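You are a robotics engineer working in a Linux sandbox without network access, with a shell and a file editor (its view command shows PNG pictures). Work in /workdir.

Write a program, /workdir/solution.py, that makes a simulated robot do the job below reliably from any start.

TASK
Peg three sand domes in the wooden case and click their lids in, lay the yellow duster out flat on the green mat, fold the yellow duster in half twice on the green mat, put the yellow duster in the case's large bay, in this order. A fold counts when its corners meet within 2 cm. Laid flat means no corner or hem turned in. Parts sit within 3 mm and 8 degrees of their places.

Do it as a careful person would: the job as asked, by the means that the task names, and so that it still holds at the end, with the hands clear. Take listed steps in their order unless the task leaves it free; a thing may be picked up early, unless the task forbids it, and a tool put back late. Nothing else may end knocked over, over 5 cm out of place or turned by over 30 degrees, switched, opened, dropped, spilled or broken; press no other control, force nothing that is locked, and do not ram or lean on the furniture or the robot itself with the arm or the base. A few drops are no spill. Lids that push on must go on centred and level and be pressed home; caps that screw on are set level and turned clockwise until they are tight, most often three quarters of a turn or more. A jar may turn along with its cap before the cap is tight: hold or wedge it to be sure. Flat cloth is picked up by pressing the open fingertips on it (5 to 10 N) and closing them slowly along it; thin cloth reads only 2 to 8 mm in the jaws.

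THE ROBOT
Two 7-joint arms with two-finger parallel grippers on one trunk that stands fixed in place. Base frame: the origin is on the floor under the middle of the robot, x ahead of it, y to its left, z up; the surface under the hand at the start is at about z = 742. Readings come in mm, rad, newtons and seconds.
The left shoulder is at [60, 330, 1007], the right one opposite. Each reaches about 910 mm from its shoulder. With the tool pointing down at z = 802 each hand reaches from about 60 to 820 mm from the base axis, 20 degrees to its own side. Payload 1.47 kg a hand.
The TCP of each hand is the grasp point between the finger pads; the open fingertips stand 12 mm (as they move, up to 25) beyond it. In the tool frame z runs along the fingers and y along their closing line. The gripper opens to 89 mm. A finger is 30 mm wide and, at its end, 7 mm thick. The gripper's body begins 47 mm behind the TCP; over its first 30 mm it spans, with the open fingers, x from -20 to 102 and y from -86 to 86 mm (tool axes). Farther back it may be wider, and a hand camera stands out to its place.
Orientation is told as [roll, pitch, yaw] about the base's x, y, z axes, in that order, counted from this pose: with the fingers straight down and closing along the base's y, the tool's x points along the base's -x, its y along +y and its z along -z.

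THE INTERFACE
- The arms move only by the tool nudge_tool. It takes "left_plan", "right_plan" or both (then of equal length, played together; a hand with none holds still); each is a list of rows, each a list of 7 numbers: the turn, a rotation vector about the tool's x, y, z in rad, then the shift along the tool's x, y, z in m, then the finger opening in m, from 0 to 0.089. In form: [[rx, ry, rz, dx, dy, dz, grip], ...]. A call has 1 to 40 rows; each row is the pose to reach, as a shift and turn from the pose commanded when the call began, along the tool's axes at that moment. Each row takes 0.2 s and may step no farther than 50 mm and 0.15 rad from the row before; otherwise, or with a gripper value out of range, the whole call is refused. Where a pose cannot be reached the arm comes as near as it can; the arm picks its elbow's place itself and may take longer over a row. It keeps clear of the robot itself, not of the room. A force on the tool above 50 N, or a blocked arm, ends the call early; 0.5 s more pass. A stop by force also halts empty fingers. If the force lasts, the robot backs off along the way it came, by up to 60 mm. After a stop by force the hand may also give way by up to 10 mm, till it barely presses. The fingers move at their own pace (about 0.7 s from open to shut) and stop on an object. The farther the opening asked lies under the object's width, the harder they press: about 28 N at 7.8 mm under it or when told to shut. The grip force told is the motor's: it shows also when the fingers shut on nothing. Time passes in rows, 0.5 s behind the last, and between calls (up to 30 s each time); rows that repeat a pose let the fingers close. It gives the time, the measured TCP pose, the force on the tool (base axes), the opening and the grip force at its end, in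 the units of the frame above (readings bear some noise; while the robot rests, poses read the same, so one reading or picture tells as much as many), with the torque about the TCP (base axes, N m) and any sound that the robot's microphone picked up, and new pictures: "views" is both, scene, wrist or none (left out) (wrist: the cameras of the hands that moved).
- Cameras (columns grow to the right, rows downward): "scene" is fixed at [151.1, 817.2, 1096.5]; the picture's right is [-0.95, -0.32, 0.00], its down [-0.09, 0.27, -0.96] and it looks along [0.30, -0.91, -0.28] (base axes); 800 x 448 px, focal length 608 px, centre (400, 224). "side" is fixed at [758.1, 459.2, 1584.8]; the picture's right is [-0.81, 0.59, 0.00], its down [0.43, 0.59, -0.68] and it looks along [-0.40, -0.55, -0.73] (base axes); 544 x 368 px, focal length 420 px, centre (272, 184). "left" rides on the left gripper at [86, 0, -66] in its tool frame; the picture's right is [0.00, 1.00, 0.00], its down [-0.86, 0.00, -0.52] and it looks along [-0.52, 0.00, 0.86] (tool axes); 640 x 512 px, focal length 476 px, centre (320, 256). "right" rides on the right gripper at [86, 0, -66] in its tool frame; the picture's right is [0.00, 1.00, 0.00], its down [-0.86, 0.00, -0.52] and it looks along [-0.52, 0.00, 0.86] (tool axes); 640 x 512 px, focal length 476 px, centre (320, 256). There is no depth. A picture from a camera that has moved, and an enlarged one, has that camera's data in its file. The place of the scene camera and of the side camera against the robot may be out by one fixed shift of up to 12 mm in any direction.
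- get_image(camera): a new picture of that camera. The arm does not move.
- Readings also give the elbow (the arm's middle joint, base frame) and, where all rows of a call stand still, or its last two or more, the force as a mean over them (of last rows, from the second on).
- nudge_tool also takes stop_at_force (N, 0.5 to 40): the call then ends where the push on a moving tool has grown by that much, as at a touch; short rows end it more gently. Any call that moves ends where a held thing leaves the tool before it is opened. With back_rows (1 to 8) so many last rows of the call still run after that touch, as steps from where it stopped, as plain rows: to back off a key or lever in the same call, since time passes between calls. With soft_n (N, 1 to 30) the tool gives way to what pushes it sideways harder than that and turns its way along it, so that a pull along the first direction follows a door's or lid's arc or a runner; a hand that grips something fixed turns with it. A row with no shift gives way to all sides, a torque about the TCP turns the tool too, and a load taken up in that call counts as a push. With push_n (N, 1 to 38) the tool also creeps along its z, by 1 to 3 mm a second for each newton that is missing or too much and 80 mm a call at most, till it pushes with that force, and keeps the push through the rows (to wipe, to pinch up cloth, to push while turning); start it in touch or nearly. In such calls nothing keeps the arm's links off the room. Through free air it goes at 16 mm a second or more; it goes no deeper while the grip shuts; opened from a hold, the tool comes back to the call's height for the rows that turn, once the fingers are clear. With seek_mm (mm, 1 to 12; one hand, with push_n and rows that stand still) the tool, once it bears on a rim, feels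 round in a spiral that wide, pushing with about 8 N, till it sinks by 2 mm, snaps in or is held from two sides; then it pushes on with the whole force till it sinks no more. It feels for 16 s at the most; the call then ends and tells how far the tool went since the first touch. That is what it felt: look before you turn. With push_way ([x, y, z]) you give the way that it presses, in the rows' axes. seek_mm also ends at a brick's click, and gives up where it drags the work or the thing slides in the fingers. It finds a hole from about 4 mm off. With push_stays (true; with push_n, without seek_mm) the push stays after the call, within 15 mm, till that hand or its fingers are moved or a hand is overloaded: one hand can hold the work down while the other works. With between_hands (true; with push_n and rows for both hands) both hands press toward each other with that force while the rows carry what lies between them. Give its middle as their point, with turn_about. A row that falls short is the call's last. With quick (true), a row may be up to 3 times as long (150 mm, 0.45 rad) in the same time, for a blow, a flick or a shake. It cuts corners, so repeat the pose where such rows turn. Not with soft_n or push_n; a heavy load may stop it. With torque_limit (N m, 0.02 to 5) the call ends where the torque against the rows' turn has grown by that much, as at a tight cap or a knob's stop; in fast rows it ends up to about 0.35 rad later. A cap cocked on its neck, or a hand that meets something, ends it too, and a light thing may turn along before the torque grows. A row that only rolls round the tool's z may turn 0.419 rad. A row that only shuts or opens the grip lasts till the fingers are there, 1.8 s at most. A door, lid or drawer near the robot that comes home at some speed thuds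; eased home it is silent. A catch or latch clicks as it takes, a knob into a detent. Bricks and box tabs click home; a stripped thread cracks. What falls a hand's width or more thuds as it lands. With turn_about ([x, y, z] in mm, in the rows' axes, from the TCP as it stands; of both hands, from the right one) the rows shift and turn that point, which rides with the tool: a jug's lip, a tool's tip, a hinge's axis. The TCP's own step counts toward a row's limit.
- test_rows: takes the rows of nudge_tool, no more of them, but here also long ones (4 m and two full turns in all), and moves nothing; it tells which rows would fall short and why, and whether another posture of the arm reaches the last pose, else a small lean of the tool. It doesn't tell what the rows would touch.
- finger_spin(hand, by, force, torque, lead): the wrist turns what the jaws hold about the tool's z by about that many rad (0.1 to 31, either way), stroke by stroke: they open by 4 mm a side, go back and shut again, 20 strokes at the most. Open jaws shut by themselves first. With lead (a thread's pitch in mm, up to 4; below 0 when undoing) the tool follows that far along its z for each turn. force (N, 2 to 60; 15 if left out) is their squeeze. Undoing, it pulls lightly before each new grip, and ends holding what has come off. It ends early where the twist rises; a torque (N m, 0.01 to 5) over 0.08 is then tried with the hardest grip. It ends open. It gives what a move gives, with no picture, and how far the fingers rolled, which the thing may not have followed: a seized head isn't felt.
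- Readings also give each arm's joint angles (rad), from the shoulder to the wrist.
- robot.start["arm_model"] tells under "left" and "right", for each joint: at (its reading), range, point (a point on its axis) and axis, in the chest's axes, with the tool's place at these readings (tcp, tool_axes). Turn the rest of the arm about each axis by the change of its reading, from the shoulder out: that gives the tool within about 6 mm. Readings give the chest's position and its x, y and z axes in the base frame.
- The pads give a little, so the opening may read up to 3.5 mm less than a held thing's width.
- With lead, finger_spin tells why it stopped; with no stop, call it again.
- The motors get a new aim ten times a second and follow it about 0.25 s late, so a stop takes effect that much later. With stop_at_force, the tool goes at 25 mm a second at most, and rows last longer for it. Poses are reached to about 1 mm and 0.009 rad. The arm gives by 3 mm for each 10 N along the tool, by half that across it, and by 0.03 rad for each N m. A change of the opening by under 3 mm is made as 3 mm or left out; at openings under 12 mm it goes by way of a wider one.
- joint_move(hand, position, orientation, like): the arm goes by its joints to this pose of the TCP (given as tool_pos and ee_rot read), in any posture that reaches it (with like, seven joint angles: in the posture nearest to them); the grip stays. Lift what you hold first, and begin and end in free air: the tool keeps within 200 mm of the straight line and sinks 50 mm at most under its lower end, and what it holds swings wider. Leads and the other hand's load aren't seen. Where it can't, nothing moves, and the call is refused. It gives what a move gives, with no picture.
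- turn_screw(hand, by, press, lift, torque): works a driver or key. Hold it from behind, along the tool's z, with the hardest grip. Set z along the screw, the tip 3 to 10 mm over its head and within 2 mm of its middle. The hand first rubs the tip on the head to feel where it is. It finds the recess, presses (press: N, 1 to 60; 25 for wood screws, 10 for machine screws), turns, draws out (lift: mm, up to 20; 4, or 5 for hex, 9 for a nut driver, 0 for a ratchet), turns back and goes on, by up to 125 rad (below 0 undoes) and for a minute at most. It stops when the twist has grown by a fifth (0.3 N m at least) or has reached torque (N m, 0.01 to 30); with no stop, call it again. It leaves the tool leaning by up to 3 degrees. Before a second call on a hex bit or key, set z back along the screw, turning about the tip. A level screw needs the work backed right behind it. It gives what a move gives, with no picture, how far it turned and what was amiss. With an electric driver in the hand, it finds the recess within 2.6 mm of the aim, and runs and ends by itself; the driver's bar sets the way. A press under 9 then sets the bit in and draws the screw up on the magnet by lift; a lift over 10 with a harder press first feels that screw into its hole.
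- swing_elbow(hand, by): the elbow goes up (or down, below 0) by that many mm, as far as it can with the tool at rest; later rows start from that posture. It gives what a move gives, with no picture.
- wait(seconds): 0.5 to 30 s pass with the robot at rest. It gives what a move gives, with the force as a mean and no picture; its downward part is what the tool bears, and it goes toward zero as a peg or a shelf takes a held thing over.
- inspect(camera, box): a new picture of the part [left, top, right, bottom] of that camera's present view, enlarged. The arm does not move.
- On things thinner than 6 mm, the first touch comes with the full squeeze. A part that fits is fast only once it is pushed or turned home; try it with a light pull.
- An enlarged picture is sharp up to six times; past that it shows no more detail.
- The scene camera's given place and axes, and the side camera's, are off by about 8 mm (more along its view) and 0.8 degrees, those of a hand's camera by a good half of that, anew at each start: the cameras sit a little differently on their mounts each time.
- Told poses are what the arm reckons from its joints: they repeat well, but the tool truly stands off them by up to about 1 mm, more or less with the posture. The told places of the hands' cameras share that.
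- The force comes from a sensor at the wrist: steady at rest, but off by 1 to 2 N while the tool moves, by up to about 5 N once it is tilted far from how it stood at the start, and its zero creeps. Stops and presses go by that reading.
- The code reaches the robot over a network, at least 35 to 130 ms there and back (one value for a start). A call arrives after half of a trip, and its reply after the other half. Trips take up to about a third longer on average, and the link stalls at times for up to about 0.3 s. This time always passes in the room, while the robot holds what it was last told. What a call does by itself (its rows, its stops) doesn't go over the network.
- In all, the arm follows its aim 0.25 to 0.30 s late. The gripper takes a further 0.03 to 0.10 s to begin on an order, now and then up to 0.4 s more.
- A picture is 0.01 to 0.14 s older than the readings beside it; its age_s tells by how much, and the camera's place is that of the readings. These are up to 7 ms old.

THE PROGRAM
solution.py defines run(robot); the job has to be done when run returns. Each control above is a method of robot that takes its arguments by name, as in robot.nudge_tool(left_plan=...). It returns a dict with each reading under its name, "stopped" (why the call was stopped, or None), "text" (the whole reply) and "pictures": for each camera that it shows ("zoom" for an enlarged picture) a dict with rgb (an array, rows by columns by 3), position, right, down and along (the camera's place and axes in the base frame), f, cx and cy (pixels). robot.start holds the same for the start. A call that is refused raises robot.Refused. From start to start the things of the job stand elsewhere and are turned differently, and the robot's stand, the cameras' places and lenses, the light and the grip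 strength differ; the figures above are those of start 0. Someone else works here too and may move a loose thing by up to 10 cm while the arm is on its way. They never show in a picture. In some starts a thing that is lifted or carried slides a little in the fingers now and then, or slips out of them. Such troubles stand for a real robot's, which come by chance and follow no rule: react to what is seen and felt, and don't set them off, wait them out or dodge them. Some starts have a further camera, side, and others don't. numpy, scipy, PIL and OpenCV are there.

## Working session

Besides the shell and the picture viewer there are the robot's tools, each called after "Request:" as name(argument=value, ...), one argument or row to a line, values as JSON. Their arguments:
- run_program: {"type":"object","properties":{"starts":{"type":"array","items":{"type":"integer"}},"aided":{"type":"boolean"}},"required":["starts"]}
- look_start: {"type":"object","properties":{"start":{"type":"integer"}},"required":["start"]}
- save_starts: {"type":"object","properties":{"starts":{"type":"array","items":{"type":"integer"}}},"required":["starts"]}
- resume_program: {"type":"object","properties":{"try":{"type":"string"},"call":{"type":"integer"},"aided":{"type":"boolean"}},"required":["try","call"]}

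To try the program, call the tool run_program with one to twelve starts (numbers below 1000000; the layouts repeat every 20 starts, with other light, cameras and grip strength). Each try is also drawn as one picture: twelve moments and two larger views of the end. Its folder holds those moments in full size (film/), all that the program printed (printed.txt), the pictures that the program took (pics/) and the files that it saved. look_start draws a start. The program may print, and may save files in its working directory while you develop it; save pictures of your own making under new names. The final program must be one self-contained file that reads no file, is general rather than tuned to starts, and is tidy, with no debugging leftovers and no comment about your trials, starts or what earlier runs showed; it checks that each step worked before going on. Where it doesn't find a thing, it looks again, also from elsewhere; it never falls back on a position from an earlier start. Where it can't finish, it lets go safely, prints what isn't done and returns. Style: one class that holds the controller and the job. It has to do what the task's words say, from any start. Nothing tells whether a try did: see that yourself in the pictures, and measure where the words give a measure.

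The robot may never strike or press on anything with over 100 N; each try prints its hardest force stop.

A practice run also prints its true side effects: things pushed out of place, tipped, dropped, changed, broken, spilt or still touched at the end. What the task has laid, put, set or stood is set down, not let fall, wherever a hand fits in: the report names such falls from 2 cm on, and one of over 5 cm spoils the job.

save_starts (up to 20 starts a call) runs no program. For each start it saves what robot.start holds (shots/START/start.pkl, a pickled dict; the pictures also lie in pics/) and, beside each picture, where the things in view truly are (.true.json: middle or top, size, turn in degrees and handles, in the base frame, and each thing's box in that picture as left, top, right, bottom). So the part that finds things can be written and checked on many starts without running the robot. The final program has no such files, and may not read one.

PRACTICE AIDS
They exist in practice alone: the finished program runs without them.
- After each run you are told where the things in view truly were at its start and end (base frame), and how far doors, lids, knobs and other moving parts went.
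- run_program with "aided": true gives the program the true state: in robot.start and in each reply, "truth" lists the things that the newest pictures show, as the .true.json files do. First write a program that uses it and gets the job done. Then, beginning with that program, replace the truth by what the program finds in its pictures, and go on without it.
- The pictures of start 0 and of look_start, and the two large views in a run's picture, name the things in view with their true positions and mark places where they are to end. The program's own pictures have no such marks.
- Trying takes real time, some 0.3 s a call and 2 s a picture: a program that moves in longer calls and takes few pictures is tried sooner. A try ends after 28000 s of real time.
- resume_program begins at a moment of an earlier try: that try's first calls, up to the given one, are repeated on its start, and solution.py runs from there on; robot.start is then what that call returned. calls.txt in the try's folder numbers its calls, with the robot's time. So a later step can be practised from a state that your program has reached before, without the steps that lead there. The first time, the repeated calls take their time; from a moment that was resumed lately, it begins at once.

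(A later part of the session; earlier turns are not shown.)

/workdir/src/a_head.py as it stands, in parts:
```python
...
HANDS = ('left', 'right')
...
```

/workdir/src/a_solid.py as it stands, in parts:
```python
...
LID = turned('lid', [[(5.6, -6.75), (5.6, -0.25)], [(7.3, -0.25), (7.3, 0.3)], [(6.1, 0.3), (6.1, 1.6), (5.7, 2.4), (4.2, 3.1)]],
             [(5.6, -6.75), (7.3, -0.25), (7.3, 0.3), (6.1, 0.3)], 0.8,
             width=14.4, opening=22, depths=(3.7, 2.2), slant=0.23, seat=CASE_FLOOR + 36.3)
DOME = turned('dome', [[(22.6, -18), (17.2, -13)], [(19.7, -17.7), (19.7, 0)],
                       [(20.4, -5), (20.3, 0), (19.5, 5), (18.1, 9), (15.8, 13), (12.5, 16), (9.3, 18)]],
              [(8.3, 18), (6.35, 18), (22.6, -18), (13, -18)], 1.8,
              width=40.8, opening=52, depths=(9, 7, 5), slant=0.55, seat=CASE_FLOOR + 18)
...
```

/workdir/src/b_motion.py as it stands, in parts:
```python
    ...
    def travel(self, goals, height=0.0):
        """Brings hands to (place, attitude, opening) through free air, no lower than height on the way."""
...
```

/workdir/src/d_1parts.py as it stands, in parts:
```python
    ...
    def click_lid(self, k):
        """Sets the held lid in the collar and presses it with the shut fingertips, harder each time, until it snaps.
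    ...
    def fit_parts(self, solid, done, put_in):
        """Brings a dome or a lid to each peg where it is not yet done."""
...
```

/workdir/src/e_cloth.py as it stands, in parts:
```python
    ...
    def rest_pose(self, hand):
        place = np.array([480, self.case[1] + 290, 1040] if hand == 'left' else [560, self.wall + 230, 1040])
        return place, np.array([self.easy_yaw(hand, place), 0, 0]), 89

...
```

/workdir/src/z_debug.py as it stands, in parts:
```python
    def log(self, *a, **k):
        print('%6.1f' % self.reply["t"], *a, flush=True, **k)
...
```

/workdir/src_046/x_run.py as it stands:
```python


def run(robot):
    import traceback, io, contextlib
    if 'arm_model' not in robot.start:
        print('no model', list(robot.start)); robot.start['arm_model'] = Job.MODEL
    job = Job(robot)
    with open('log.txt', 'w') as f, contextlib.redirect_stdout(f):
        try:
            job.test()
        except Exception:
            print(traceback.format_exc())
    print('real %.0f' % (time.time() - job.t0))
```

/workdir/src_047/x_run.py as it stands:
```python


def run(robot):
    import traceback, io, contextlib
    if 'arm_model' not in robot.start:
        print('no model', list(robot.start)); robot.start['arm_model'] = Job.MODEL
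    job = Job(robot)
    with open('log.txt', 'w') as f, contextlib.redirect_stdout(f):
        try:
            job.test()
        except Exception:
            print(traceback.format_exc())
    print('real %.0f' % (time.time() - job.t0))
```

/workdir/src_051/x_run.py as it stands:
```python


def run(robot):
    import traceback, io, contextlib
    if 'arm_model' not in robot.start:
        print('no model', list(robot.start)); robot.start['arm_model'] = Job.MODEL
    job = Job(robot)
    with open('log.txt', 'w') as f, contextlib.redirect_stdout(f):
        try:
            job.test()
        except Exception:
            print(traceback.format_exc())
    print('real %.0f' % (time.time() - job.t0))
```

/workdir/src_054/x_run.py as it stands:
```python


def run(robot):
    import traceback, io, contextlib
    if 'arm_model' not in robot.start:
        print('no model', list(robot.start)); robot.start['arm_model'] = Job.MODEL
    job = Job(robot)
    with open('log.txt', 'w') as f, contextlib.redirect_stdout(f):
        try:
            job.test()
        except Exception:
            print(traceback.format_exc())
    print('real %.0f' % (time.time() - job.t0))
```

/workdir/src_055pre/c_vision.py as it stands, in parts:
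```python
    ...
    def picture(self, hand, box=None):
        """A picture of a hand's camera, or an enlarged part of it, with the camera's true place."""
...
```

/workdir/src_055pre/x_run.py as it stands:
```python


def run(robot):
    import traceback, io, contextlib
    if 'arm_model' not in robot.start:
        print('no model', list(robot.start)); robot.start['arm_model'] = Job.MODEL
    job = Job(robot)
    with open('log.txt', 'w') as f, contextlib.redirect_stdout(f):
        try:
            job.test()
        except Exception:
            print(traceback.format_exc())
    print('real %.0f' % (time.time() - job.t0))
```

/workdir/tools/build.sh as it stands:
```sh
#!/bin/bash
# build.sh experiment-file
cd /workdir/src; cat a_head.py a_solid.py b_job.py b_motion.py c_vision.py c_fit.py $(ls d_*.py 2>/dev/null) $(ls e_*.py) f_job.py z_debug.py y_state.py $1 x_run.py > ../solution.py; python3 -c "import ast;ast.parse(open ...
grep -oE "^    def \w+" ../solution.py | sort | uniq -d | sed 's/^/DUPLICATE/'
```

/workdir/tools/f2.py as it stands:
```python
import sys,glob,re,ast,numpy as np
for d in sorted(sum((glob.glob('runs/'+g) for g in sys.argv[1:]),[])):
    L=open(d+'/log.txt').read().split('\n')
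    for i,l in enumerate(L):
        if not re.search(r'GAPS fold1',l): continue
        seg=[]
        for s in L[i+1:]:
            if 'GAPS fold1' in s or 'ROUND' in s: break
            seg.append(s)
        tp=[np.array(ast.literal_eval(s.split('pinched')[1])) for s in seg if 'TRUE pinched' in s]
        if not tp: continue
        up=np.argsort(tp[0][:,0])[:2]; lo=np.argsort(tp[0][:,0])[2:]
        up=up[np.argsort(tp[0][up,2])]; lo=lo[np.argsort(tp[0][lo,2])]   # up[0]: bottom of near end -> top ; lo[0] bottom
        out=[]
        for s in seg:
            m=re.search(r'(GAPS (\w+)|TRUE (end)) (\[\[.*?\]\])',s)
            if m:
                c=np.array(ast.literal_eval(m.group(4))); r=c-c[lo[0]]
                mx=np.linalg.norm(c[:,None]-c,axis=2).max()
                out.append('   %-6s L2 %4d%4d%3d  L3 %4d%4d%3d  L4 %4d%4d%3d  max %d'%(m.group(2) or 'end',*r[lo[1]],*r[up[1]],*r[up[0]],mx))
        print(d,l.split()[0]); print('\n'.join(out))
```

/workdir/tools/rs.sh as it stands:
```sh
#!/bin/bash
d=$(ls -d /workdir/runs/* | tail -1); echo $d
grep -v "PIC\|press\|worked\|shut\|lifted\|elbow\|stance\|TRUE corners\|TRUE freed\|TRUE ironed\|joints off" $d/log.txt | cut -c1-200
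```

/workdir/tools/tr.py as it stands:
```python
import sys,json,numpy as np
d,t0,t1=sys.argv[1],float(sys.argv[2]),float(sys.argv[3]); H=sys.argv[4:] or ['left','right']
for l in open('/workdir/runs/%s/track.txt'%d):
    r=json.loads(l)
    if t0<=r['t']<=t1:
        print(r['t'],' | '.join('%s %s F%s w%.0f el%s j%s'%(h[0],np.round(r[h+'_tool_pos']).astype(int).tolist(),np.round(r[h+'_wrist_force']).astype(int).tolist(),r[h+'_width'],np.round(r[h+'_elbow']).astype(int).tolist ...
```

```bash
cd /workdir; python3 tools/f2.py '054*' '055*' '056*' | grep -v "end \|freed" | cut -c1-90; ls runs/054_start146 | grep -v "^p[0-9]"
```

```text
runs/054_start140 673.5
   raw    L2   13  -6  2  L3   -1   6 13  L4    4  -8  3  max 21
   slid   L2   14  -7  2  L3   -2   6 14  L4    4  -6  3  max 23
   fold2  L2   13  -6  2  L3   -1   7  5  L4    3  -4  3  max 19
   bay0   L2   93 106  2  L3   80 119  0  L4   86 112  3  max 143
   bay    L2   96 107  1  L3   83 127  2  L4   89 114  4  max 151
   final  L2   96 107  1  L3   83 127  2  L4   89 114  4  max 151
runs/054_start140 1310.7

runs/054_start142 803.5
   raw    L2   -2  -1  7  L3   14 -12 11  L4    1  -4 12  max 21
   slid   L2   -4  -2  7  L3   14 -12 12  L4   -2  -2 10  max 22
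   fold2  L2   -2  -1  6  L3   14 -17  5  L4   -4   1  6  max 25
   bay0   L2    3   0  5  L3   16   0  2  L4    5   0 10  max 16
   bay    L2    4   1  4  L3   18   0  3  L4    4   4  8  max 18
   final  L2    4   1  4  L3   18   0  3  L4    4   4  8  max 18
runs/054_start144 594.0
   raw    L2    2  -2  1  L3    8  -6  9  L4   -2 -22 20  max 29
   slid   L2    1  -2  1  L3    7  -5  9  L4   -1 -21 20  max 29
   fold2  L2    0  -2  1  L3    8  -4  7  L4    0 -18 13  max 22
   bay0   L2   -4   3 -1  L3   -4   6  1  L4   -8  -4 17  max 19
   bay    L2   -4   4  0  L3    0   6  1  L4   -9  -5 12  max 17
   final  L2   -4   4  0  L3    0   6  1  L4   -9  -5 12  max 17
runs/054_start148 1179.2
   raw    L2    3  -1  3  L3   11 -14  6  L4  -17 -46 34  max 59
   slid   L2    4  -1  2  L3   11 -14  5  L4  -15 -46 33  max 58
   fold2  L2    5  -2  1  L3   14 -10 -1  L4  -14 -14 37  max 47
runs/054_start151 695.1
   raw    L2    0  -3  2  L3   -2 -26 22  L4   -2 -26 26  max 36
   slid   L2    1  -3  2  L3    3 -23 20  L4    1 -22 24  max 32
   fold2  L2    1  -2  2  L3    5 -14  8  L4    2 -13 10  max 16
   bay0   L2   32  -3  2  L3   29  -1  8  L4   20  11 17  max 32
   bay    L2   36  14  5  L3   34  14  8  L4   18  30 11  max 38
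   final  L2   36  14  5  L3   34  14  8  L4   18  30 11  max 38
runs/054_start153 857.1
   raw    L2    8  -5  5  L3    4 -18 15  L4   12 -22 16  max 29
   slid   L2    7  -4  5  L3    2 -17 13  L4   11 -20 15  max 27
   fold2  L2    8  -4  3  L3   10 -18  6  L4   14 -18  4  max 23
   bay0   L2   -2   4  2  L3   -8   3  7  L4   -1  -2  2  max 11
   bay    L2    1   6  1  L3   -4   4  3  L4    3  -2  2  max 9
   final  L2    1   6  1  L3   -4   4  3  L4    3  -2  2  max 9
runs/054_start154 484.0
   raw    L2    3  -2  6  L3    7 -12 14  L4    1 -35 24  max 42
   slid   L2    3  -2  6  L3    9 -10 14  L4    5 -33 24  max 41
   fold2  L2    4  -2  3  L3   10  -7  7  L4   -3   2 15  max 17
   bay0   L2    5  -3  1  L3    1   8  4  L4  -10  10 12  max 22
   bay    L2    5  -4  1  L3    1   8  4  L4  -11  12 11  max 24
runs/054_start155 1180.3
   raw    L2    6  -5  3  L3  -94 -85  1  L4  -16  23 13  max 133
   slid   L2    5  -6  3  L3  -99 -81  1  L4  -18  24  9  max 132
   fold2  L2    6  -6  2  L3  -99 -81  2  L4  -18  23  6  max 131
runs/054_start156 729.2

runs/054_start156 1052.5
   raw    L2    6  -8  2  L3    5 -14 26  L4    1 -15 16  max 29
   slid   L2    8  -6  2  L3    6 -13 26  L4    2 -14 16  max 29
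   fold2  L2    8  -7  2  L3    1   1  9  L4    4  -9  8  max 12
   bay0   L2    9   0  9  L3    3  10 19  L4    0   6 18  max 21
   bay    L2    1   5  1  L3  -11  16  6  L4   -7  10  8  max 20
   final  L2    1   5  1  L3  -11  16  6  L4   -7  10  8  max 20
runs/054_start159 682.6
   raw    L2    8  -5  7  L3   22 -22 13  L4   10 -17 28  max 34
   slid   L2    8  -5  7  L3   22 -20 13  L4   13 -12 19  max 32
   fold2  L2    8  -5  5  L3   22 -22  7  L4   16 -16 15  max 31
   bay0   L2   56 108  0  L3   72 108  4  L4   68 120  8  max 138
   bay    L2   80 101  0  L3   82 109  9  L4   72 123  7  max 142
   final  L2   80 101  0  L3   82 109  9  L4   72 123  7  max 142
runs/055_start104 242.3
   raw    L2   -6   4  2  L3   17 -26  0  L4    2 -27 23  max 38
   slid   L2   -6   3  3  L3   18 -25  0  L4    3 -25 21  max 37
   fold2  L2   -5   5  2  L3   20 -25  0  L4   45  24  3  max 55
runs/056_start104 242.2
   raw    L2   -4   2  3  L3   18 -10  1  L4    2 -16 23  max 28
   slid   L2   -4   2  3  L3   20 -10  1  L4    4 -16 24  max 29
   fold2  L2   -4   4  2  L3   23  -8  0  L4    6  -4 15  max 29
   bay0   L2   -4   2  0  L3    6  12  0  L4  -10  15  7  max 19
   bay    L2   -2   2  1  L3    7  13  0  L4   -8  17  8  max 20
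calls.txt
film
film.png
log.txt
pics
printed.txt
solution.py
track.txt
```

```bash
cd /workdir; python3 tools/f2.py '056*'; grep -n "CAL\|mat \[" runs/054_start146/log.txt runs/054_start158/log.txt | cut -c1-220; awk '$1>225 && $1<260' runs/054_start146/log.txt | cut -c1-170 | head -30; awk '$2>228 && $2<236' runs/054_start146/calls.txt | cut -c1-100; echo; awk '$1>195 && $1<215' runs/054_start158/log.txt | cut -c1-200 | head; awk '$2>200 && $2<208' runs/054_start158/calls.txt | cut -c1-100
```

```text
runs/056_start104 242.2
   end    L2   -4   3  2  L3  -25  -3 44  L4  -20 -27 32  max 50
   freed  L2   -4   4  3  L3   -2   5 30  L4  -23  -2 39  max 45
   end    L2   -4   4  2  L3   17 -15 19  L4   -4 -21 33  max 39
   freed  L2   -4   2  3  L3   18 -10  1  L4    2 -16 23  max 28
   raw    L2   -4   2  3  L3   18 -10  1  L4    2 -16 23  max 28
   slid   L2   -4   2  3  L3   20 -10  1  L4    4 -16 24  max 29
   fold2  L2   -4   4  2  L3   23  -8  0  L4    6  -4 15  max 29
   end    L2    0  -2  4  L3    8   7 -4  L4    8  -1 26  max 31
   freed  L2   -4   2  0  L3    6  12  0  L4  -10  15  7  max 19
   bay0   L2   -4   2  0  L3    6  12  0  L4  -10  15  7  max 19
   bay    L2   -2   2  1  L3    7  13  0  L4   -8  17  8  max 20
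runs/054_start146/log.txt:9:  30.3 CAL [-5.4, -0.2, 3.0, 0.8, 7.1, 1.0, 2.6, -1.2, 3.2, 3.8, -3.6, 1.7, -0.2, -1.1, -1.8] [0.42 0.33 1.43 0.33 0.5  0.33 0.52 0.32]
runs/054_start146/log.txt:10:  30.3 mat [ 243. -657.] near 330.0
runs/054_start158/log.txt:5:  21.8 CAL [-1.5, 4.2, 0.4, -3.9, 5.7, 3.1, 0.4, -0.2, 5.5, 2.7, 10.8, 8.0, -2.4, 6.0, -0.4] [0.33 0.45 0.47 0.63 0.44 0.45 0.46 0.35]
runs/054_start158/log.txt:6:  21.8 mat [ 346. -458.] near 396.1896885920729
 225.2   line [0.3  0.05 3.04]
 226.9 in [ 0.   0.8 -1.4] l [328.8, -68.2, 809.8] o[-3.14, -0.01, -0.0] F[0.5, 0.3, 0.3] w14.4 ff18.3
 232.5 collar [326.5 -68.1 784.3] 193.9 228.5 22
 237.1 on handle 2.7 l [326.4, -68.3, 818.4] o[-4.12, -0.0, 0.0] F[0.0, 0.0, 0.5] w0.0 ff17.4
 239.1 pressed 1.6 l [326.6, -68.5, 817.3] o[-4.12, 0.01, -0.0] F[-1.2, 1.2, 9.9] w0.0 ff17.6
 242.1 collar [326.8 -67.6 784.3] 183.7 209.0 19
 246.6 on handle 2.7 l [326.8, -68.3, 818.4] o[-4.12, -0.0, -0.0] F[0.1, 0.2, 1.0] w0.0 ff17.8
 249.1 pressed 0.3 l [325.8, -70.2, 816.0] o[-4.13, 0.01, -0.01] F[-3.1, 0.9, 16.4] w0.0 ff17.8
 250.1 short left 11.2 0.012 []
 251.9 collar [330.  -66.6 784.3] 166.8 194.5 17
 256.6 on handle 2.8 l [330.1, -66.6, 818.5] o[-4.11, 0.0, -0.0] F[-0.2, -0.2, 0.1] w0.0 ff17.8
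 259.7 pressed 2.1 l [330.8, -67.8, 817.8] o[-4.11, 0.01, -0.01] F[-3.4, 6.7, 26.8] w0.0 ff18.6
160 228.5 s nudge_tool
161 229.8 s nudge_tool
162 230.7 s nudge_tool
163 232.5 s nudge_tool
164 232.6 s inspect
165 234.3 s nudge_tool
166 235.6 s nudge_tool

 204.1 seat [ 1.1 -0.7 -0.2] dome [426.8 200.2 765.8] tilt 0.3 az -0.19 match 0.53 score 147 
 209.3 OVER case [539.43, 200.11, 0.0] board [507.9, 406.57, -0.07] {'dome': [[698, 553]], 'lid': [[408, 363], [505, 428], [529, 362]]}
139 200.3 s nudge_tool
140 202.2 s nudge_tool
141 202.2 s inspect
142 204.1 s nudge_tool
143 204.1 s inspect
144 206.1 s nudge_tool
```

```bash
cd /workdir; grep -m1 "OVER case" runs/054_start146/log.txt | cut -c1-100; grep "OVER case" runs/054_start146/log.txt | sed -n 4p | cut -c1-200
cat > src/x_parts2.py <<'E'

    MODE = dict(all=False)

    def test(self):
        if self.reply['t'] > 220:
            cal, self.mat, self.near_x, self.case = [-5.4, -0.2, 3.0, 0.8, 7.1, 1.0, 2.6, -1.2, 3.2, 3.8, -3.6, 1.7], np.array([243., -657]), 330.0, np.array([439.0, 0.2, 0])
            self.pegged = [True] * 3
        else:
            cal, self.mat, self.near_x, self.case = [-1.5, 4.2, 0.4, -3.9, 5.7, 3.1, 0.4, -0.2, 5.5, 2.7, 10.8, 8.0], np.array([346., -458]), 396.2, np.array([539.43, 200.11, 0.0])
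            self.pegged = [True, True, False]
        self.mounts = dict(zip(HANDS, np.array(cal).reshape(2, 6)))
        self.wall, self.left_y = self.mat[1] - 30, self.case[1] - 170
        for h in HANDS: self.picture(h)
        if all(self.pegged):
            self.loose = {'dome': [], 'lid': []}
            self.insert = self.drop_hold = lambda *a: None
            self.click_lid(0)
            del self.insert, self.drop_hold
            self.log('after', self.lidded, self.cocked)
            self.lidded[2] = True
            self.fit_parts(LID, self.lidded, self.click_lid)
        else:
            self.fit_parts(DOME, self.pegged, self.peg_dome)
        self.log('END', self.pegged, self.lidded)
        self.travel({h: self.rest_pose(h) for h in HANDS}, 860)
E
tools/build.sh x_parts2.py
```

```text
  38.8 OVER case [439.3, 0.12, 0.0] board [403.76, 202.42, 0.03] {'dome': [[300, 211], [473, 231], [
 197.5 OVER case [438.95, -0.3, -0.0] board [403.8, 200.43, 0.03] {'dome': [], 'lid': [[308, 175], [474, 169], [363, 158]]}
```

Request:
resume_program(
  try="054_start158",
  call=143,
  aided=true,
)

```text
start 158: the program ran to its end; ended at 289 s after 52 calls; force stops 0; side effects: none; picture: runs/057_start158/film.png
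truly, at the start (base frame, mm): collared sand dome middle [399.0, 456.0, 765.0], turned -59.0 degrees; collared sand dome middle [609.0, 467.0, 765.0], turned -2.0 degrees; collared sand dome middle [622.0, 389.0, 765.0], turned -3.0 degrees; cast lid middle [505.0, 428.0, 756.0], turned -121.0 degrees; cast lid middle [411.0, 362.0, 756.0], turned 144.0 degrees; cast lid middle [529.0, 362.0, 756.0], turned 41.0 degrees; yellow duster middle [659.0, -152.0, 763.0], its own corners [[630.0, -166.0, 743.0], [532.0, -184.0, 762.0], [629.0, -158.0, 798.0], [790.0, -129.0, 743.0]], 24% lying open; green mat top [741.0, 160.0, 742.0], turned -90.0 degrees; case's large bay top [577.0, 200.0, 748.0], turned -90.0 degrees; dome board middle [508.0, 406.0, 746.0], turned -94.0 degrees; wooden case middle [540.0, 200.0, 754.0], turned -90.0 degrees
truly, at the end (base frame, mm): collared sand dome middle [428.0, 132.0, 766.0], turned -80.0 degrees; collared sand dome middle [428.0, 268.0, 766.0], turned -138.0 degrees; collared sand dome middle [428.0, 200.0, 766.0], turned -11.0 degrees; cast lid middle [505.0, 428.0, 756.0], turned -121.0 degrees; cast lid middle [411.0, 362.0, 756.0], turned 144.0 degrees; cast lid middle [529.0, 362.0, 756.0], turned 41.0 degrees; yellow duster middle [659.0, -152.0, 763.0], its own corners [[630.0, -166.0, 743.0], [532.0, -184.0, 762.0], [629.0, -158.0, 798.0], [790.0, -129.0, 743.0]], 24% lying open; green mat top [741.0, 160.0, 742.0], turned -90.0 degrees; case's large bay top [577.0, 200.0, 748.0], turned -90.0 degrees; dome board middle [508.0, 406.0, 746.0], turned -94.0 degrees; wooden case middle [540.0, 200.0, 754.0], turned -90.0 degrees
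real 211
```

```bash
cd /workdir; tools/rs.sh | grep -v "  line" | cut -c1-190 | head -70
```

```text
/workdir/runs/057_start158
 209.5 OVER case [539.21, 200.24, 0.0] board [507.75, 406.55, -0.07] {'dome': [[698, 552]], 'lid': [[409, 362], [529, 362], [505, 428]]}
 215.7 top dome [696.5 557.4 763.2] tilt 98.0 az -2.23 match 0.77 score 99 true [698.0, 557.0, 762.0] 98
 219.0 both dome [696.6 557.4 763. ] tilt 98.1 az -2.23 match 0.58 score 148 true [698.0, 557.0, 762.0] 98
 219.0 grasp yaw -5.40 pitch 0.00 0.00 off -4.0 depth 5.6 gap 15.4 cost 0.5 [4 4 4 4 4]
 228.7 gripped [-0.5  0.4 -0.1] l [693.5, 554.7, 780.4] o[-5.4, 0.0, 0.0] F[0.2, -0.1, 0.1] w40.4 ff24.4
 230.8 set down at [595. 527. 742.] yaw -3.99 tip 1.10 tilt 0.61 drop -15.8
 246.5 OVER case [539.09, 199.94, -0.0] board [507.65, 406.21, -0.07] {'dome': [[585, 525], [765, 408]], 'lid': [[408, 363], [528, 362], [504, 428], [592, 559]]}
 252.5 top dome [586.7 541.3 760.1] tilt 1.4 az -1.62 match 0.59 score 70 true [588.0, 541.0, 760.0] 0
 254.9 both dome [586.8 541.8 759.6] tilt 0.2 az -1.82 match 0.68 score 173 true [588.0, 541.0, 760.0] 0
 254.9 grasp yaw -2.06 pitch 0.00 0.00 off 0.0 depth 9.0 gap 8.9 cost 0.1 [4 4 4 4 4]
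 264.5 gripped [-0.5  0.6  0.5] l [586.3, 542.3, 774.7] o[-2.06, 0.0, 0.0] F[-0.2, -0.1, 0.4] w40.8 ff24.7
 270.0 held [-1.   0.1 -0.8] dome [426.2 268.4 828.8] tilt 2.3 az -0.19 match 0.66 score 78 
 270.0 slid dome [425.6 268.4 828.7] tilt 0.8 az -0.46 match 0.71 score 87 
 270.0 target [ 0.3 -0.6 -0. ] peg [427.2 267.9 755.3] tilt 0.0 az 0.03 match 0.56 score 33 
 277.1 in [ 0.2 -0.4 -5.8] l [428.2, 267.6, 781.4] o[-3.14, 0.04, -0.0] F[-0.9, 0.3, 3.4] w40.8 ff25.0
 286.8 seat [-0.2 -0.7  0.2] dome [426.7 267.8 766.2] tilt 0.1 az -0.08 match 0.60 score 149 
 286.8 END [True, True, np.True_] [False, False, False]
```

Request:
resume_program(
  try="054_start146",
  call=162,
  aided=true,
)

```text
start 146: the program ran to its end; ended at 1547 s after 1102 calls; force stops 0; side effects: none; picture: runs/058_start146/film.png
truly, at the start (base frame, mm): collared sand dome middle [291.0, 217.0, 765.0], turned -77.0 degrees; collared sand dome middle [404.0, 271.0, 765.0], turned -145.0 degrees; collared sand dome middle [472.0, 227.0, 768.0], turned -88.0 degrees; cast lid middle [310.0, 173.0, 756.0], turned 99.0 degrees; cast lid middle [364.0, 158.0, 756.0], turned 11.0 degrees; cast lid middle [473.0, 169.0, 756.0], turned -38.0 degrees; yellow duster middle [587.0, -358.0, 763.0], its own corners [[587.0, -390.0, 743.0], [489.0, -436.0, 747.0], [576.0, -362.0, 795.0], [721.0, -345.0, 743.0]], 26% lying open; green mat top [642.0, -40.0, 742.0], turned -90.0 degrees; case's large bay top [477.0, 0.0, 748.0], turned -90.0 degrees; wooden case middle [440.0, 0.0, 754.0], turned -90.0 degrees; dome board middle [404.0, 201.0, 746.0], turned -88.0 degrees
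truly, at the end (base frame, mm): collared sand dome middle [328.0, -69.0, 766.0], turned -46.0 degrees; collared sand dome middle [328.0, 67.0, 766.0], turned -132.0 degrees; collared sand dome middle [328.0, -1.0, 766.0], turned -100.0 degrees; cast lid middle [328.0, -69.0, 785.0], turned -51.0 degrees; cast lid middle [364.0, 158.0, 756.0], turned 11.0 degrees; cast lid middle [328.0, -1.0, 785.0], turned -11.0 degrees; yellow duster middle [587.0, -358.0, 763.0], its own corners [[587.0, -390.0, 743.0], [489.0, -436.0, 747.0], [576.0, -362.0, 795.0], [721.0, -345.0, 743.0]], 26% lying open; green mat top [642.0, -40.0, 742.0], turned -90.0 degrees; case's large bay top [477.0, -1.0, 748.0], turned -90.0 degrees; dome board middle [404.0, 201.0, 746.0], turned -88.0 degrees; wooden case middle [440.0, -1.0, 754.0], turned -90.0 degrees
real 2737
```

```bash
cd /workdir; d=$(ls -d runs/* | tail -1); grep -v "  line\|elbow\|joints off" $d/log.txt | cut -c1-170 | head -70
```

```text
 232.8 collar [326.6 -67.8 784.3] 209.8 248.0 27
 237.4 on handle 2.8 l [326.3, -67.7, 818.5] o[-4.12, 0.0, 0.0] F[0.1, 0.0, 0.7] w0.0 ff18.0
 239.4 pressed 1.9 l [326.8, -68.1, 817.6] o[-4.12, 0.0, 0.0] F[-1.4, 2.8, 10.3] w0.0 ff17.5
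 242.3 collar [326.6 -67.3 784.3] 229.8 249.0 26
 246.8 on handle 2.7 l [326.5, -67.6, 818.4] o[-4.12, -0.0, -0.0] F[0.1, -0.2, 0.2] w0.0 ff18.0
 249.2 pressed 1.0 l [327.2, -68.3, 816.7] o[-4.12, 0.01, -0.01] F[-2.2, 3.0, 15.5] w0.0 ff17.9
 250.3 short left 9.6 0.008 []
 252.1 collar [330.2 -66.3 784.3] 207.29999999999998 228.5 21
 256.7 on handle 2.7 l [329.7, -66.5, 818.4] o[-4.12, 0.0, 0.0] F[-0.4, -0.1, 1.8] w0.0 ff18.0
 259.6 pressed 2.2 l [330.4, -67.6, 817.9] o[-4.12, 0.01, 0.0] F[-3.2, 5.3, 21.6] w0.0 ff18.2
 260.6 short left 12.9 0.008 []
 262.5 collar [326.5 -68.  784.3] 207.2 239.0 25
 262.5 after [False, False, False] [array([326.54078472, -67.95829131, 787.3       ])]
 266.9 OVER case [439.33, -0.79, 0.0] board [404.07, 200.65, 0.03] {'dome': [], 'lid': [[327, -68], [473, 170], [362, 158]]}
 272.1 top lid [330.9 -66.1 788. ] tilt 20.8 az -2.44 match 0.54 score 47 true [329.0, -68.0, 788.0] 26
 275.8 both lid [331.1 -66.  787.7] tilt 25.6 az 0.60 match 0.70 score 148 true [329.0, -68.0, 788.0] 26
 275.8 grasp yaw -5.69 pitch 0.30 0.00 off -9.0 depth 2.2 gap 0.7 cost 2.5 [4 4 4 4 4]
 286.1 gripped [-0.2 -0.6  0.4] l [326.2, -69.7, 811.8] o[-5.69, -0.12, -0.08] F[0.2, -0.2, 0.2] w14.4 ff19.8
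 288.2 TROUBLE the lid sits askew in the fingers
 289.1 set down at [561. 173. 742.] yaw -3.44 tip -0.15 tilt 0.15 drop -2.1
 304.5 OVER case [439.57, -0.51, 0.0] board [404.19, 202.05, 0.02] {'dome': [], 'lid': [[561, 171], [362, 158], [474, 169]]}
 309.1 top lid [562.8 174.6 749.1] tilt 0.8 az 0.93 match 0.93 score 110 true [562.0, 171.0, 748.0] 0
 312.3 both lid [562.9 174.5 748.9] tilt 0.3 az -0.90 match 0.73 score 188 true [562.0, 171.0, 748.0] 0
 312.3 grasp yaw -3.48 pitch 0.00 0.00 off 0.0 depth 3.7 gap 2.9 cost 0.0 [4 4 4 4 4]
 321.3 gripped [0.  0.3 0.1] l [563.0, 174.7, 770.0] o[-3.48, -0.0, 0.0] F[0.1, 0.0, 0.1] w14.4 ff19.3
 326.9 held [-0.1 -0.1 -0. ] lid [321.8 -61.8 817.7] tilt 2.8 az 2.52 match 0.26 score 2 
 326.9 slid lid [321.9 -60.5 819.6] tilt 0.1 az 1.35 match 0.66 score 66 
 326.9 target [ 5.3 -5.1  0. ] dome [327.6 -67.5 766. ] tilt 0.2 az 2.32 match 0.61 score 66 
 328.4 held [-0.1 -0.1 -0.1] lid [327.7 -67.3 817.1] tilt 0.2 az 1.25 match 0.66 score 67 
 328.4 slid lid [327.7 -67.3 817.2] tilt 0.3 az 1.46 match 0.66 score 67 
 328.4 target [-0.1  0.2  0. ] dome [327.5 -67.3 766. ] tilt 0.2 az 2.19 match 0.60 score 66 
 334.4 in [-0.1 -0.   2.2] l [327.4, -69.0, 812.1] o[-3.18, -0.01, 0.01] F[0.0, 0.4, 0.4] w14.4 ff19.7
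 336.9 held [-0.   0.  -0.2] lid [327.5 -67.2 816.5] tilt 0.2 az -0.36 match 0.67 score 67 
 336.9 slid lid [327.6 -67.2 816.6] tilt 0.2 az -0.59 match 0.67 score 68 
 336.9 target [ 0.1 -0.4  0. ] dome [327.6 -67.7 766. ] tilt 0.2 az 2.27 match 0.57 score 59 
 342.8 in [ 0.1 -0.4  2.6] l [327.8, -69.8, 812.3] o[-3.18, -0.01, 0.01] F[-0.1, -0.2, 0.2] w14.4 ff18.5
 345.4 held [ 0.1 -0.1  0.1] lid [328.  -67.8 816.6] tilt 0.4 az 1.42 match 0.66 score 67 
 345.4 slid lid [328.  -67.8 816.6] tilt 0.4 az 1.45 match 0.67 score 67 
 345.4 target [ 0.2 -0.1  0. ] dome [327.8 -67.8 766. ] tilt 0.2 az 2.09 match 0.60 score 66 
 351.4 in [-0.7 -0.6  2. ] l [326.7, -70.6, 811.9] o[-3.18, 0.01, 0.01] F[0.1, -0.2, 0.2] w14.4 ff18.4
 354.0 held [0.2 0.2 0. ] lid [328.4 -67.7 816.6] tilt 0.1 az -2.62 match 0.66 score 67 
 354.0 slid lid [328.4 -67.8 816.7] tilt 0.1 az 3.10 match 0.66 score 67 
 354.0 target [-0.  0.  0.] dome [327.8 -67.8 766. ] tilt 0.2 az 2.12 match 0.60 score 66 
 360.0 in [ 0.5 -0.1  0.6] l [328.4, -69.4, 810.5] o[-3.18, 0.01, 0.01] F[0.1, 0.5, 0.4] w14.4 ff18.8
 362.6 held [-0.1 -0.3  0.1] lid [327.5 -67.  816.2] tilt 0.3 az 1.18 match 0.67 score 67 
 362.6 slid lid [327.3 -67.  816. ] tilt 0.3 az 0.95 match 0.67 score 68 
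 362.6 target [-0.2  0.1  0. ] dome [327.6 -67.7 766. ] tilt 0.2 az 2.09 match 0.61 score 67 
 368.5 in [ 0.2 -0.6  1.8] l [327.3, -69.6, 811.8] o[-3.18, 0.0, 0.0] F[-0.1, -0.1, 0.6] w14.4 ff18.4
 369.7 TROUBLE a lid does not go in
 370.7 set down at [561. 233. 742.] yaw -3.33 tip 0.00 tilt 0.01 drop -1.2
 385.5 OVER case [439.25, -0.33, 0.0] board [403.83, 200.98, 0.03] {'dome': [], 'lid': [[559, 228], [474, 169], [362, 158]]}
 390.5 top lid [560.9 232.  749.4] tilt 1.2 az -1.77 match 0.93 score 127 true [560.0, 229.0, 748.0] 0
 393.7 both lid [561.1 231.9 749.2] tilt 0.1 az -1.31 match 0.75 score 208 true [560.0, 229.0, 748.0] 0
 393.7 grasp yaw -3.33 pitch 0.00 0.00 off 0.0 depth 3.7 gap 3.0 cost 0.0 [4 4 4 4 4]
 402.8 gripped [0.1 0.  0.4] l [561.2, 231.9, 770.3] o[-3.33, -0.0, 0.0] F[-0.1, -0.3, 0.2] w14.4 ff19.4
 408.5 held [-0.1 -0.  -0.2] lid [328.2 -69.9 816. ] tilt 2.0 az 1.91 match 0.22 score -5 
 408.5 slid lid [327.3 -68.7 817.5] tilt 0.3 az -0.41 match 0.65 score 64 
 408.5 target [0.1 1.1 0. ] dome [327.4 -68.  766. ] tilt 0.2 az 2.18 match 0.62 score 69 
 414.8 in [ 0.5  0.1 -0. ] l [328.8, -69.1, 810.6] o[-3.14, 0.01, 0.0] F[0.4, 0.1, 0.8] w14.4 ff19.3
 417.3 held [ 0.  -0.1 -0.2] lid [326.9 -68.  816.6] tilt 0.1 az -2.16 match 0.65 score 65 
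 417.3 slid lid [327.1 -68.  816.7] tilt 0.1 az -2.00 match 0.65 score 65 
 417.3 target [-0.2  0.1  0. ] dome [327.2 -67.9 766. ] tilt 0.2 az 2.01 match 0.62 score 69 
 423.7 in [ 0.8  0.1 -0.1] l [328.9, -69.1, 810.4] o[-3.14, 0.01, 0.0] F[0.2, -0.1, 0.5] w14.4 ff19.0
 426.2 held [-0.1 -0.   0. ] lid [327.  -67.9 816.8] tilt 0.0 az -2.52 match 0.64 score 64 
 426.2 slid lid [326.9 -67.9 816.7] tilt 0.0 az -1.34 match 0.65 score 65 
 426.2 target [-0.  0.  0.] dome [327.1 -67.8 766. ] tilt 0.2 az 2.20 match 0.61 score 68 
 432.2 in [-0.  -0.3  1.8] l [327.8, -70.0, 812.3] o[-3.14, 0.01, 0.0] F[0.0, -0.3, 0.6] w14.4 ff18.9
 434.9 held [ 0.   0.1 -0.1] lid [326.9 -68.1 816.7] tilt 0.2 az -0.03 match 0.64 score 64 
 434.9 slid lid [327.  -68.1 816.8] tilt 0.1 az 0.03 match 0.64 score 64 
 434.9 target [ 0.1 -0.1  0. ] dome [327.2 -68.  766. ] tilt 0.2 az 2.12 match 0.61 score 68 
```

```bash
cd /workdir; d=runs/058_start146; grep " in \[\|TROUBLE\|pressed\|on handle\|END\|gripped" $d/log.txt | cut -c1-150 | awk '{ if ($2=="in") print $1,$2,$3,$4,$5,$6,$7,$8,$9,$10,$11,$12; else print substr($0,1,90)}' | sed -n '16,140p'
```

```text
 402.8 gripped [0.1 0.  0.4] l [561.2, 231.9, 770.3] o[-3.33, -0.0, 0.0] F[-0.1, -0.3, 0.2
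414.8 in [ 0.5 0.1 -0. ] l [328.8, -69.1, 810.6] o[-3.14,
423.7 in [ 0.8 0.1 -0.1] l [328.9, -69.1, 810.4] o[-3.14, 0.01,
432.2 in [-0. -0.3 1.8] l [327.8, -70.0, 812.3] o[-3.14, 0.01, 0.0]
441.1 in [0.4 0.2 0. ] l [329.0, -69.1, 810.4] o[-3.14, 0.01,
449.5 in [ 0.1 -0.8 1.7] l [327.9, -69.7, 812.2] o[-3.15, 0.01,
 450.6 TROUBLE a lid does not go in
 481.3 gripped [-0.1  0.2 -0. ] l [574.4, 174.3, 769.9] o[-3.43, -0.0, 0.0] F[0.5, -0.1, 0
494.6 in [0.5 0.2 3.1] l [328.0, -70.2, 812.2] o[-3.13, -0.0, -0.01]
503.0 in [-0. 0.4 3. ] l [327.7, -70.3, 812.1] o[-3.14, 0.0,
511.4 in [ 0. -0.8 3.5] l [327.2, -71.8, 812.4] o[-3.14, 0.01,
519.8 in [-0. 0.2 3.2] l [328.0, -70.4, 812.0] o[-3.14, 0.0, 0.0]
528.2 in [ 0.5 -0.1 3.3] l [327.5, -70.5, 812.2] o[-3.14, 0.0,
 529.2 TROUBLE a lid does not go in
 562.5 gripped [ 0.2 -0.   0.7] l [559.8, 230.3, 770.6] o[-3.33, -0.01, 0.01] F[0.7, -0.1,
575.8 in [0.4 0.2 2.3] l [328.8, -70.4, 811.9] o[-3.13, 0.0, 0.01]
584.2 in [-0.3 -0.1 3.2] l [327.8, -70.8, 812.7] o[-3.14, -0.0, 0.01]
592.6 in [-0.2 -0. 3.4] l [327.8, -71.3, 812.8] o[-3.13, -0.0, 0.01]
601.0 in [0.5 0.1 2.5] l [329.3, -70.6, 811.9] o[-3.13, -0.0, 0.01]
609.2 in [-0.2 -0.3 3.6] l [327.5, -70.6, 813.0] o[-3.14, 0.0, 0.02]
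 610.3 TROUBLE a lid does not go in
 643.6 gripped [0.1 0.4 0.2] l [575.3, 171.3, 770.1] o[-3.44, 0.0, 0.01] F[0.4, -0.2, 0.2]
656.7 in [ 0. -0. 3.4] l [327.9, -70.7, 812.5] o[-3.15, -0.0,
665.1 in [-0.3 0.2 3.2] l [327.7, -70.5, 812.4] o[-3.14, -0.0, 0.01]
673.5 in [-0. -0.1 3.2] l [327.3, -71.4, 812.5] o[-3.15, 0.0, 0.02]
681.9 in [0.3 0.1 2.4] l [328.7, -70.6, 811.7] o[-3.14, 0.0, 0.02]
690.4 in [0.1 0.1 3.2] l [327.7, -70.3, 812.5] o[-3.14, -0.0, 0.02]
 691.4 TROUBLE a lid does not go in
 725.0 gripped [ 0.4 -0.   0.1] l [560.2, 224.0, 770.0] o[-3.33, -0.0, 0.0] F[0.5, -0.4, 0
738.4 in [0.1 0.1 3.4] l [328.5, -71.0, 812.4] o[-3.14, 0.0, 0.01]
746.9 in [0.4 0.2 3. ] l [328.8, -70.7, 812.1] o[-3.14, 0.0,
755.3 in [-0.3 -0.3 3.2] l [327.8, -71.5, 812.4] o[-3.14, 0.0, 0.01]
763.8 in [ 0.4 -0.2 2.6] l [329.4, -70.8, 811.8] o[-3.14, 0.0,
772.2 in [-0. -0. 3.4] l [328.3, -70.3, 812.4] o[-3.14, 0.01, 0.02]
 773.2 TROUBLE a lid does not go in
 804.3 gripped [-0.2 -0.3 -0. ] l [587.3, 172.2, 769.9] o[-3.43, -0.0, 0.01] F[-0.1, -0.1,
817.4 in [ 0.5 -0.4 3.4] l [328.3, -71.1, 812.1] o[-3.14, -0.0,
825.8 in [-0.2 -0.2 3.5] l [327.5, -70.9, 812.4] o[-3.14, 0.0, 0.02]
834.2 in [-0.1 0.1 3.4] l [327.3, -70.9, 812.3] o[-3.13, 0.0, 0.01]
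842.7 in [-0.2 -0.1 3.3] l [328.0, -70.9, 812.2] o[-3.14, 0.01, 0.01]
851.1 in [-0. -0.1 3.2] l [327.3, -70.3, 812.1] o[-3.14, 0.01, 0.01]
 852.1 TROUBLE a lid does not go in
 885.0 gripped [0.2 0.5 0.1] l [557.8, 224.4, 770.0] o[-3.33, -0.0, 0.0] F[0.1, -0.2, 0.1]
898.1 in [ 0.5 -0.1 3.1] l [328.7, -71.0, 812.2] o[-3.14, 0.0,
906.5 in [-0.1 0.1 3.4] l [327.8, -70.5, 812.5] o[-3.14, 0.0, 0.01]
915.0 in [0.8 0.5 3.5] l [328.8, -70.9, 812.6] o[-3.14, -0.0, 0.0]
923.4 in [ 0. -0.1 3. ] l [328.8, -70.5, 812.0] o[-3.14,
931.7 in [-0.7 0.2 3.6] l [327.4, -70.1, 812.5] o[-3.14, -0.0, 0.01]
 933.0 TROUBLE a lid does not go in
 965.0 gripped [-0.  -0.2 -0. ] l [584.3, 170.6, 769.9] o[-3.43, -0.0, 0.01] F[0.1, -0.2, 
978.1 in [ 0.3 -0. 3.4] l [328.0, -70.7, 812.1] o[-3.14, 0.0,
986.7 in [-0.1 -0.1 3.3] l [327.7, -71.1, 812.0] o[-3.14, 0.0, 0.02]
995.0 in [ 0.1 -0.2 3.7] l [327.6, -71.5, 812.1] o[-3.14, 0.01,
1003.3 in [-0. -0.1 3.4] l [328.2, -70.8, 811.9] o[-3.14, 0.0, 0.02]
1011.7 in [-0. -0.2 3.4] l [327.7, -70.6, 812.0] o[-3.15, -0.0, 0.02]
1012.8 TROUBLE a lid does not go in
1046.0 gripped [-0.2 -0.2  0.5] l [559.8, 217.0, 772.8] o[-3.34, 0.0, -0.01] F[-0.2, -0.2,
1059.0 in [ 0.1 -0. 3.3] l [327.4, -70.3, 815.5] o[-3.14, 0.02,
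1067.4 in [ 0.3 -0.3 3. ] l [327.8, -70.8, 815.2] o[-3.14,
1075.9 in [-0.1 0.1 3. ] l [327.3, -70.8, 815.1] o[-3.15, 0.01,
1084.7 in [ 0.2 0.6 -0.5] l [328.4, -69.7, 811.6] o[-3.14, 0.02,
1093.0 in [-0.2 -0.7 3. ] l [326.8, -70.4, 815.0] o[-3.14, 0.01,
1094.0 TROUBLE a lid does not go in
1125.6 gripped [-0.1 -0.2 -0.2] l [597.5, 171.0, 769.7] o[-3.43, 0.0, 0.01] F[0.5, 0.0, -0
1138.8 in [0.4 0. 3. ] l [328.4, -70.5, 811.8] o[-3.15, -0.01,
1147.1 in [0.3 0.2 3.1] l [328.5, -70.5, 811.8] o[-3.14, 0.0, 0.01]
1155.4 in [0.2 0.3 3.1] l [327.8, -70.9, 812.1] o[-3.13, -0.0, 0.01]
1163.8 in [ 0.2 -0.2 3.2] l [328.9, -70.8, 812.0] o[-3.14, -0.0,
1172.2 in [0.2 0. 3.4] l [328.0, -70.2, 812.1] o[-3.13, -0.0, 0.01]
1173.3 TROUBLE a lid does not go in
1207.3 gripped [ 0.4  0.3 -0.3] l [561.7, 215.1, 769.6] o[-3.33, -0.0, 0.0] F[0.4, -0.2, 0
1220.4 in [-0.1 0.1 3.4] l [328.4, -70.7, 812.1] o[-3.14, -0.0, 0.01]
1228.7 in [ 0.4 -0.5 3.5] l [328.7, -71.2, 812.2] o[-3.14, -0.0,
1237.1 in [-0.3 0.2 3.3] l [327.8, -71.1, 812.1] o[-3.13, -0.01, 0.01]
1245.5 in [-0.1 0. 3.4] l [329.0, -70.7, 812.0] o[-3.14, 0.0, 0.01]
1253.9 in [ 0.2 -0.3 3.2] l [328.4, -70.6, 811.9] o[-3.14, -0.0,
1254.9 TROUBLE a lid does not go in
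1287.8 gripped [0.3 0.  0.3] l [604.7, 165.3, 770.2] o[-3.43, -0.0, 0.0] F[0.2, 0.0, 0.1] 
1300.9 in [0.4 0.1 2.4] l [328.5, -70.7, 811.9] o[-3.14, 0.0, 0.01]
1309.4 in [1.1 0. 2.1] l [329.2, -70.8, 811.7] o[-3.14, 0.0, 0.01]
1317.8 in [-0.1 -0.2 3.3] l [327.5, -71.5, 812.6] o[-3.14, -0.0, 0.01]
1326.4 in [ 0.9 -0.2 2.7] l [329.4, -70.5, 811.9] o[-3.14, 0.0,
1335.2 in [0.7 0.1 2.5] l [328.7, -70.3, 811.9] o[-3.14, 0.0, 0.01]
1336.3 TROUBLE a lid does not go in
1370.0 gripped [ 0.1 -0.1 -0.1] l [561.2, 203.3, 769.8] o[-3.34, -0.0, 0.0] F[0.3, -0.1, 0
1383.4 in [ 0.2 -0.5 3.3] l [328.5, -71.2, 812.3] o[-3.14, 0.01,
1391.7 in [-0.1 -0.1 3.3] l [328.4, -70.6, 812.2] o[-3.14, 0.0, 0.02]
1400.2 in [ 0.2 -0.3 3.1] l [328.5, -71.4, 812.1] o[-3.14, 0.0,
1408.6 in [0.2 0.2 2.9] l [329.2, -70.5, 811.8] o[-3.13, 0.01, 0.02]
1417.3 in [ 0.2 -0.2 3.1] l [328.6, -70.6, 812.0] o[-3.14, 0.01,
1418.4 TROUBLE a lid does not go in
1452.5 gripped [ 0.4  0.4 -0. ] l [374.7, 314.1, 769.9] o[-3.24, -0.0, -0.0] F[0.0, 0.1, 0
1465.0 in [ 0. -0.1 -1.7] l [329.1, -69.7, 809.8] o[-3.14, 0.0,
1475.8 on handle 0.6 l [327.1, -68.6, 816.3] o[-4.12, -0.0, -0.0] F[0.3, -0.4, 1.0] w0.0 f
1477.9 pressed -0.2 l [327.5, -69.3, 815.5] o[-4.12, 0.0, -0.01] F[-1.4, 1.2, 9.6] w0.0 ff
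1485.6 on handle 0.5 l [327.0, -67.9, 816.2] o[-4.12, 0.0, -0.0] F[0.2, 0.2, 0.8] w0.0 ff1
1488.0 pressed -1.0 l [327.3, -68.8, 814.7] o[-4.13, 0.01, -0.0] F[-2.5, 3.6, 17.7] w0.0 f
1508.2 gripped [-0.3  0.2  0.1] l [473.5, 171.6, 778.0] o[-3.53, -0.01, -0.0] F[0.0, -0.4,
1520.4 in [ 0.4 -0.7 1.3] l [327.4, -2.7, 812.3] o[-3.14, -0.01,
1529.0 in [ 0.4 0.5 -1.4] l [327.2, -1.1, 809.6] o[-3.14, -0.0,
1539.3 on handle 0.9 l [327.4, -0.9, 816.6] o[-4.03, -0.0, 0.0] F[0.1, -0.4, 0.7] w0.0 ff1
1541.4 pressed -0.6 l [327.4, -1.2, 815.1] o[-4.03, 0.0, 0.0] F[-1.7, 2.7, 10.6] w0.0 ff16
1544.3 END [True, True, True] [True, True, True]
```

```bash
cd /workdir; d=runs/058_start146; awk '$1>328 && $1<335' $d/log.txt | cut -c1-150; python3 tools/tr.py 058_start146 328 336 left | cut -c1-220; awk '$1>197 && $1<228' runs/054_start146/log.txt | cut -c1-170; grep "seat " runs/054_start146/log.txt | cut -c1-150
```

```text
 328.4 held [-0.1 -0.1 -0.1] lid [327.7 -67.3 817.1] tilt 0.2 az 1.25 match 0.66 score 67 
 328.4 slid lid [327.7 -67.3 817.2] tilt 0.3 az 1.46 match 0.66 score 67 
 328.4 target [-0.1  0.2  0. ] dome [327.5 -67.3 766. ] tilt 0.2 az 2.19 match 0.60 score 66 
 329.9   line [-0.64  0.38 12.28]
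 330.9   line [-0.64  0.28  8.28]
 332.0   line [-0.34  0.08  5.18]
 333.0   line [-0.64  0.28  3.28]
 334.4 in [-0.1 -0.   2.2] l [327.4, -69.0, 812.1] o[-3.18, -0.01, 0.01] F[0.0, 0.4, 0.4] w14.4 ff19.7
328.4 l [328, -69, 836] F[0, 0, 0] w14 el[76, 201, 1275] j[1.7, 0.3, -0.8, 2.2, 0.3, 0.8, 0.7] []
329.9 l [327, -69, 822] F[0, 0, 0] w14 el[76, 192, 1270] j[1.7, 0.3, -0.8, 2.2, 0.3, 0.8, 0.7] []
330.9 l [327, -69, 818] F[0, 0, 0] w14 el[76, 189, 1269] j[1.7, 0.4, -0.7, 2.2, 0.4, 0.8, 0.7] []
332.0 l [327, -69, 815] F[0, 0, 0] w14 el[77, 187, 1268] j[1.7, 0.4, -0.7, 2.2, 0.4, 0.7, 0.7] []
333.0 l [327, -69, 813] F[0, 0, 0] w14 el[73, 184, 1266] j[1.7, 0.4, -0.8, 2.2, 0.4, 0.7, 0.7] []
334.4 l [327, -69, 812] F[0, 0, 0] w14 el[74, 183, 1266] j[1.7, 0.4, -0.8, 2.2, 0.4, 0.7, 0.7] ["stopped in row 3 (left hand): the force on the tool changed by as much as was asked; the commanded pose now lies on the row
335.4 l [327, -69, 828] F[0, 0, 0] w14 el[74, 193, 1271] j[1.7, 0.3, -0.8, 2.2, 0.3, 0.8, 0.7] []
 197.5 OVER case [438.95, -0.3, -0.0] board [403.8, 200.43, 0.03] {'dome': [], 'lid': [[308, 175], [474, 169], [363, 158]]}
 203.0 top lid [310.2 173.6 756.6] tilt 0.8 az 0.74 match 0.89 score 104 true [310.0, 173.0, 756.0] 0
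 206.9 both lid [310.4 173.6 757.1] tilt 0.4 az 0.18 match 0.73 score 184 true [310.0, 173.0, 756.0] 0
 206.9 grasp yaw -3.73 pitch 0.00 0.00 off 0.0 depth 3.7 gap 2.9 cost 0.0 [4 4 4 4 4]
 215.8 gripped [ 0.3 -0.9  0.1] l [310.8, 172.7, 778.0] o[-3.73, -0.01, -0.0] F[0.0, -0.1, -0.1] w14.4 ff18.6
 220.5 held [-0.2 -0.1 -0.2] lid [327.8 -68.7 817.1] tilt 1.7 az 2.76 match 0.28 score 4 
 220.5 slid lid [327.3 -67.2 817.8] tilt 0.6 az 2.94 match 0.65 score 66 
 220.5 target [-0.7  1.5  0. ] dome [327.2 -67.3 766. ] tilt 0.1 az 1.90 match 0.68 score 85 
 222.0   line [ 0.   -0.05 12.14]
 223.1   line [0.1  0.15 8.34]
 224.1   line [0.4  0.05 4.94]
 225.2   line [0.3  0.05 3.04]
 226.9 in [ 0.   0.8 -1.4] l [328.8, -68.2, 809.8] o[-3.14, -0.01, -0.0] F[0.5, 0.3, 0.3] w14.4 ff18.3
  81.6 seat [0.6 1.2 1. ] dome [328.7 -67.5 767. ] tilt 0.2 az -1.95 match 0.42 score 100 
 124.7 seat [-0.5  0.9  0.3] dome [3.273e+02 5.000e-01 7.663e+02] tilt 0.6 az 1.28 match 0.44 score 130 
 195.4 seat [1.6 0.4 0.5] dome [327.8  68.5 766.5] tilt 0.7 az 0.41 match 0.53 score 142 
```

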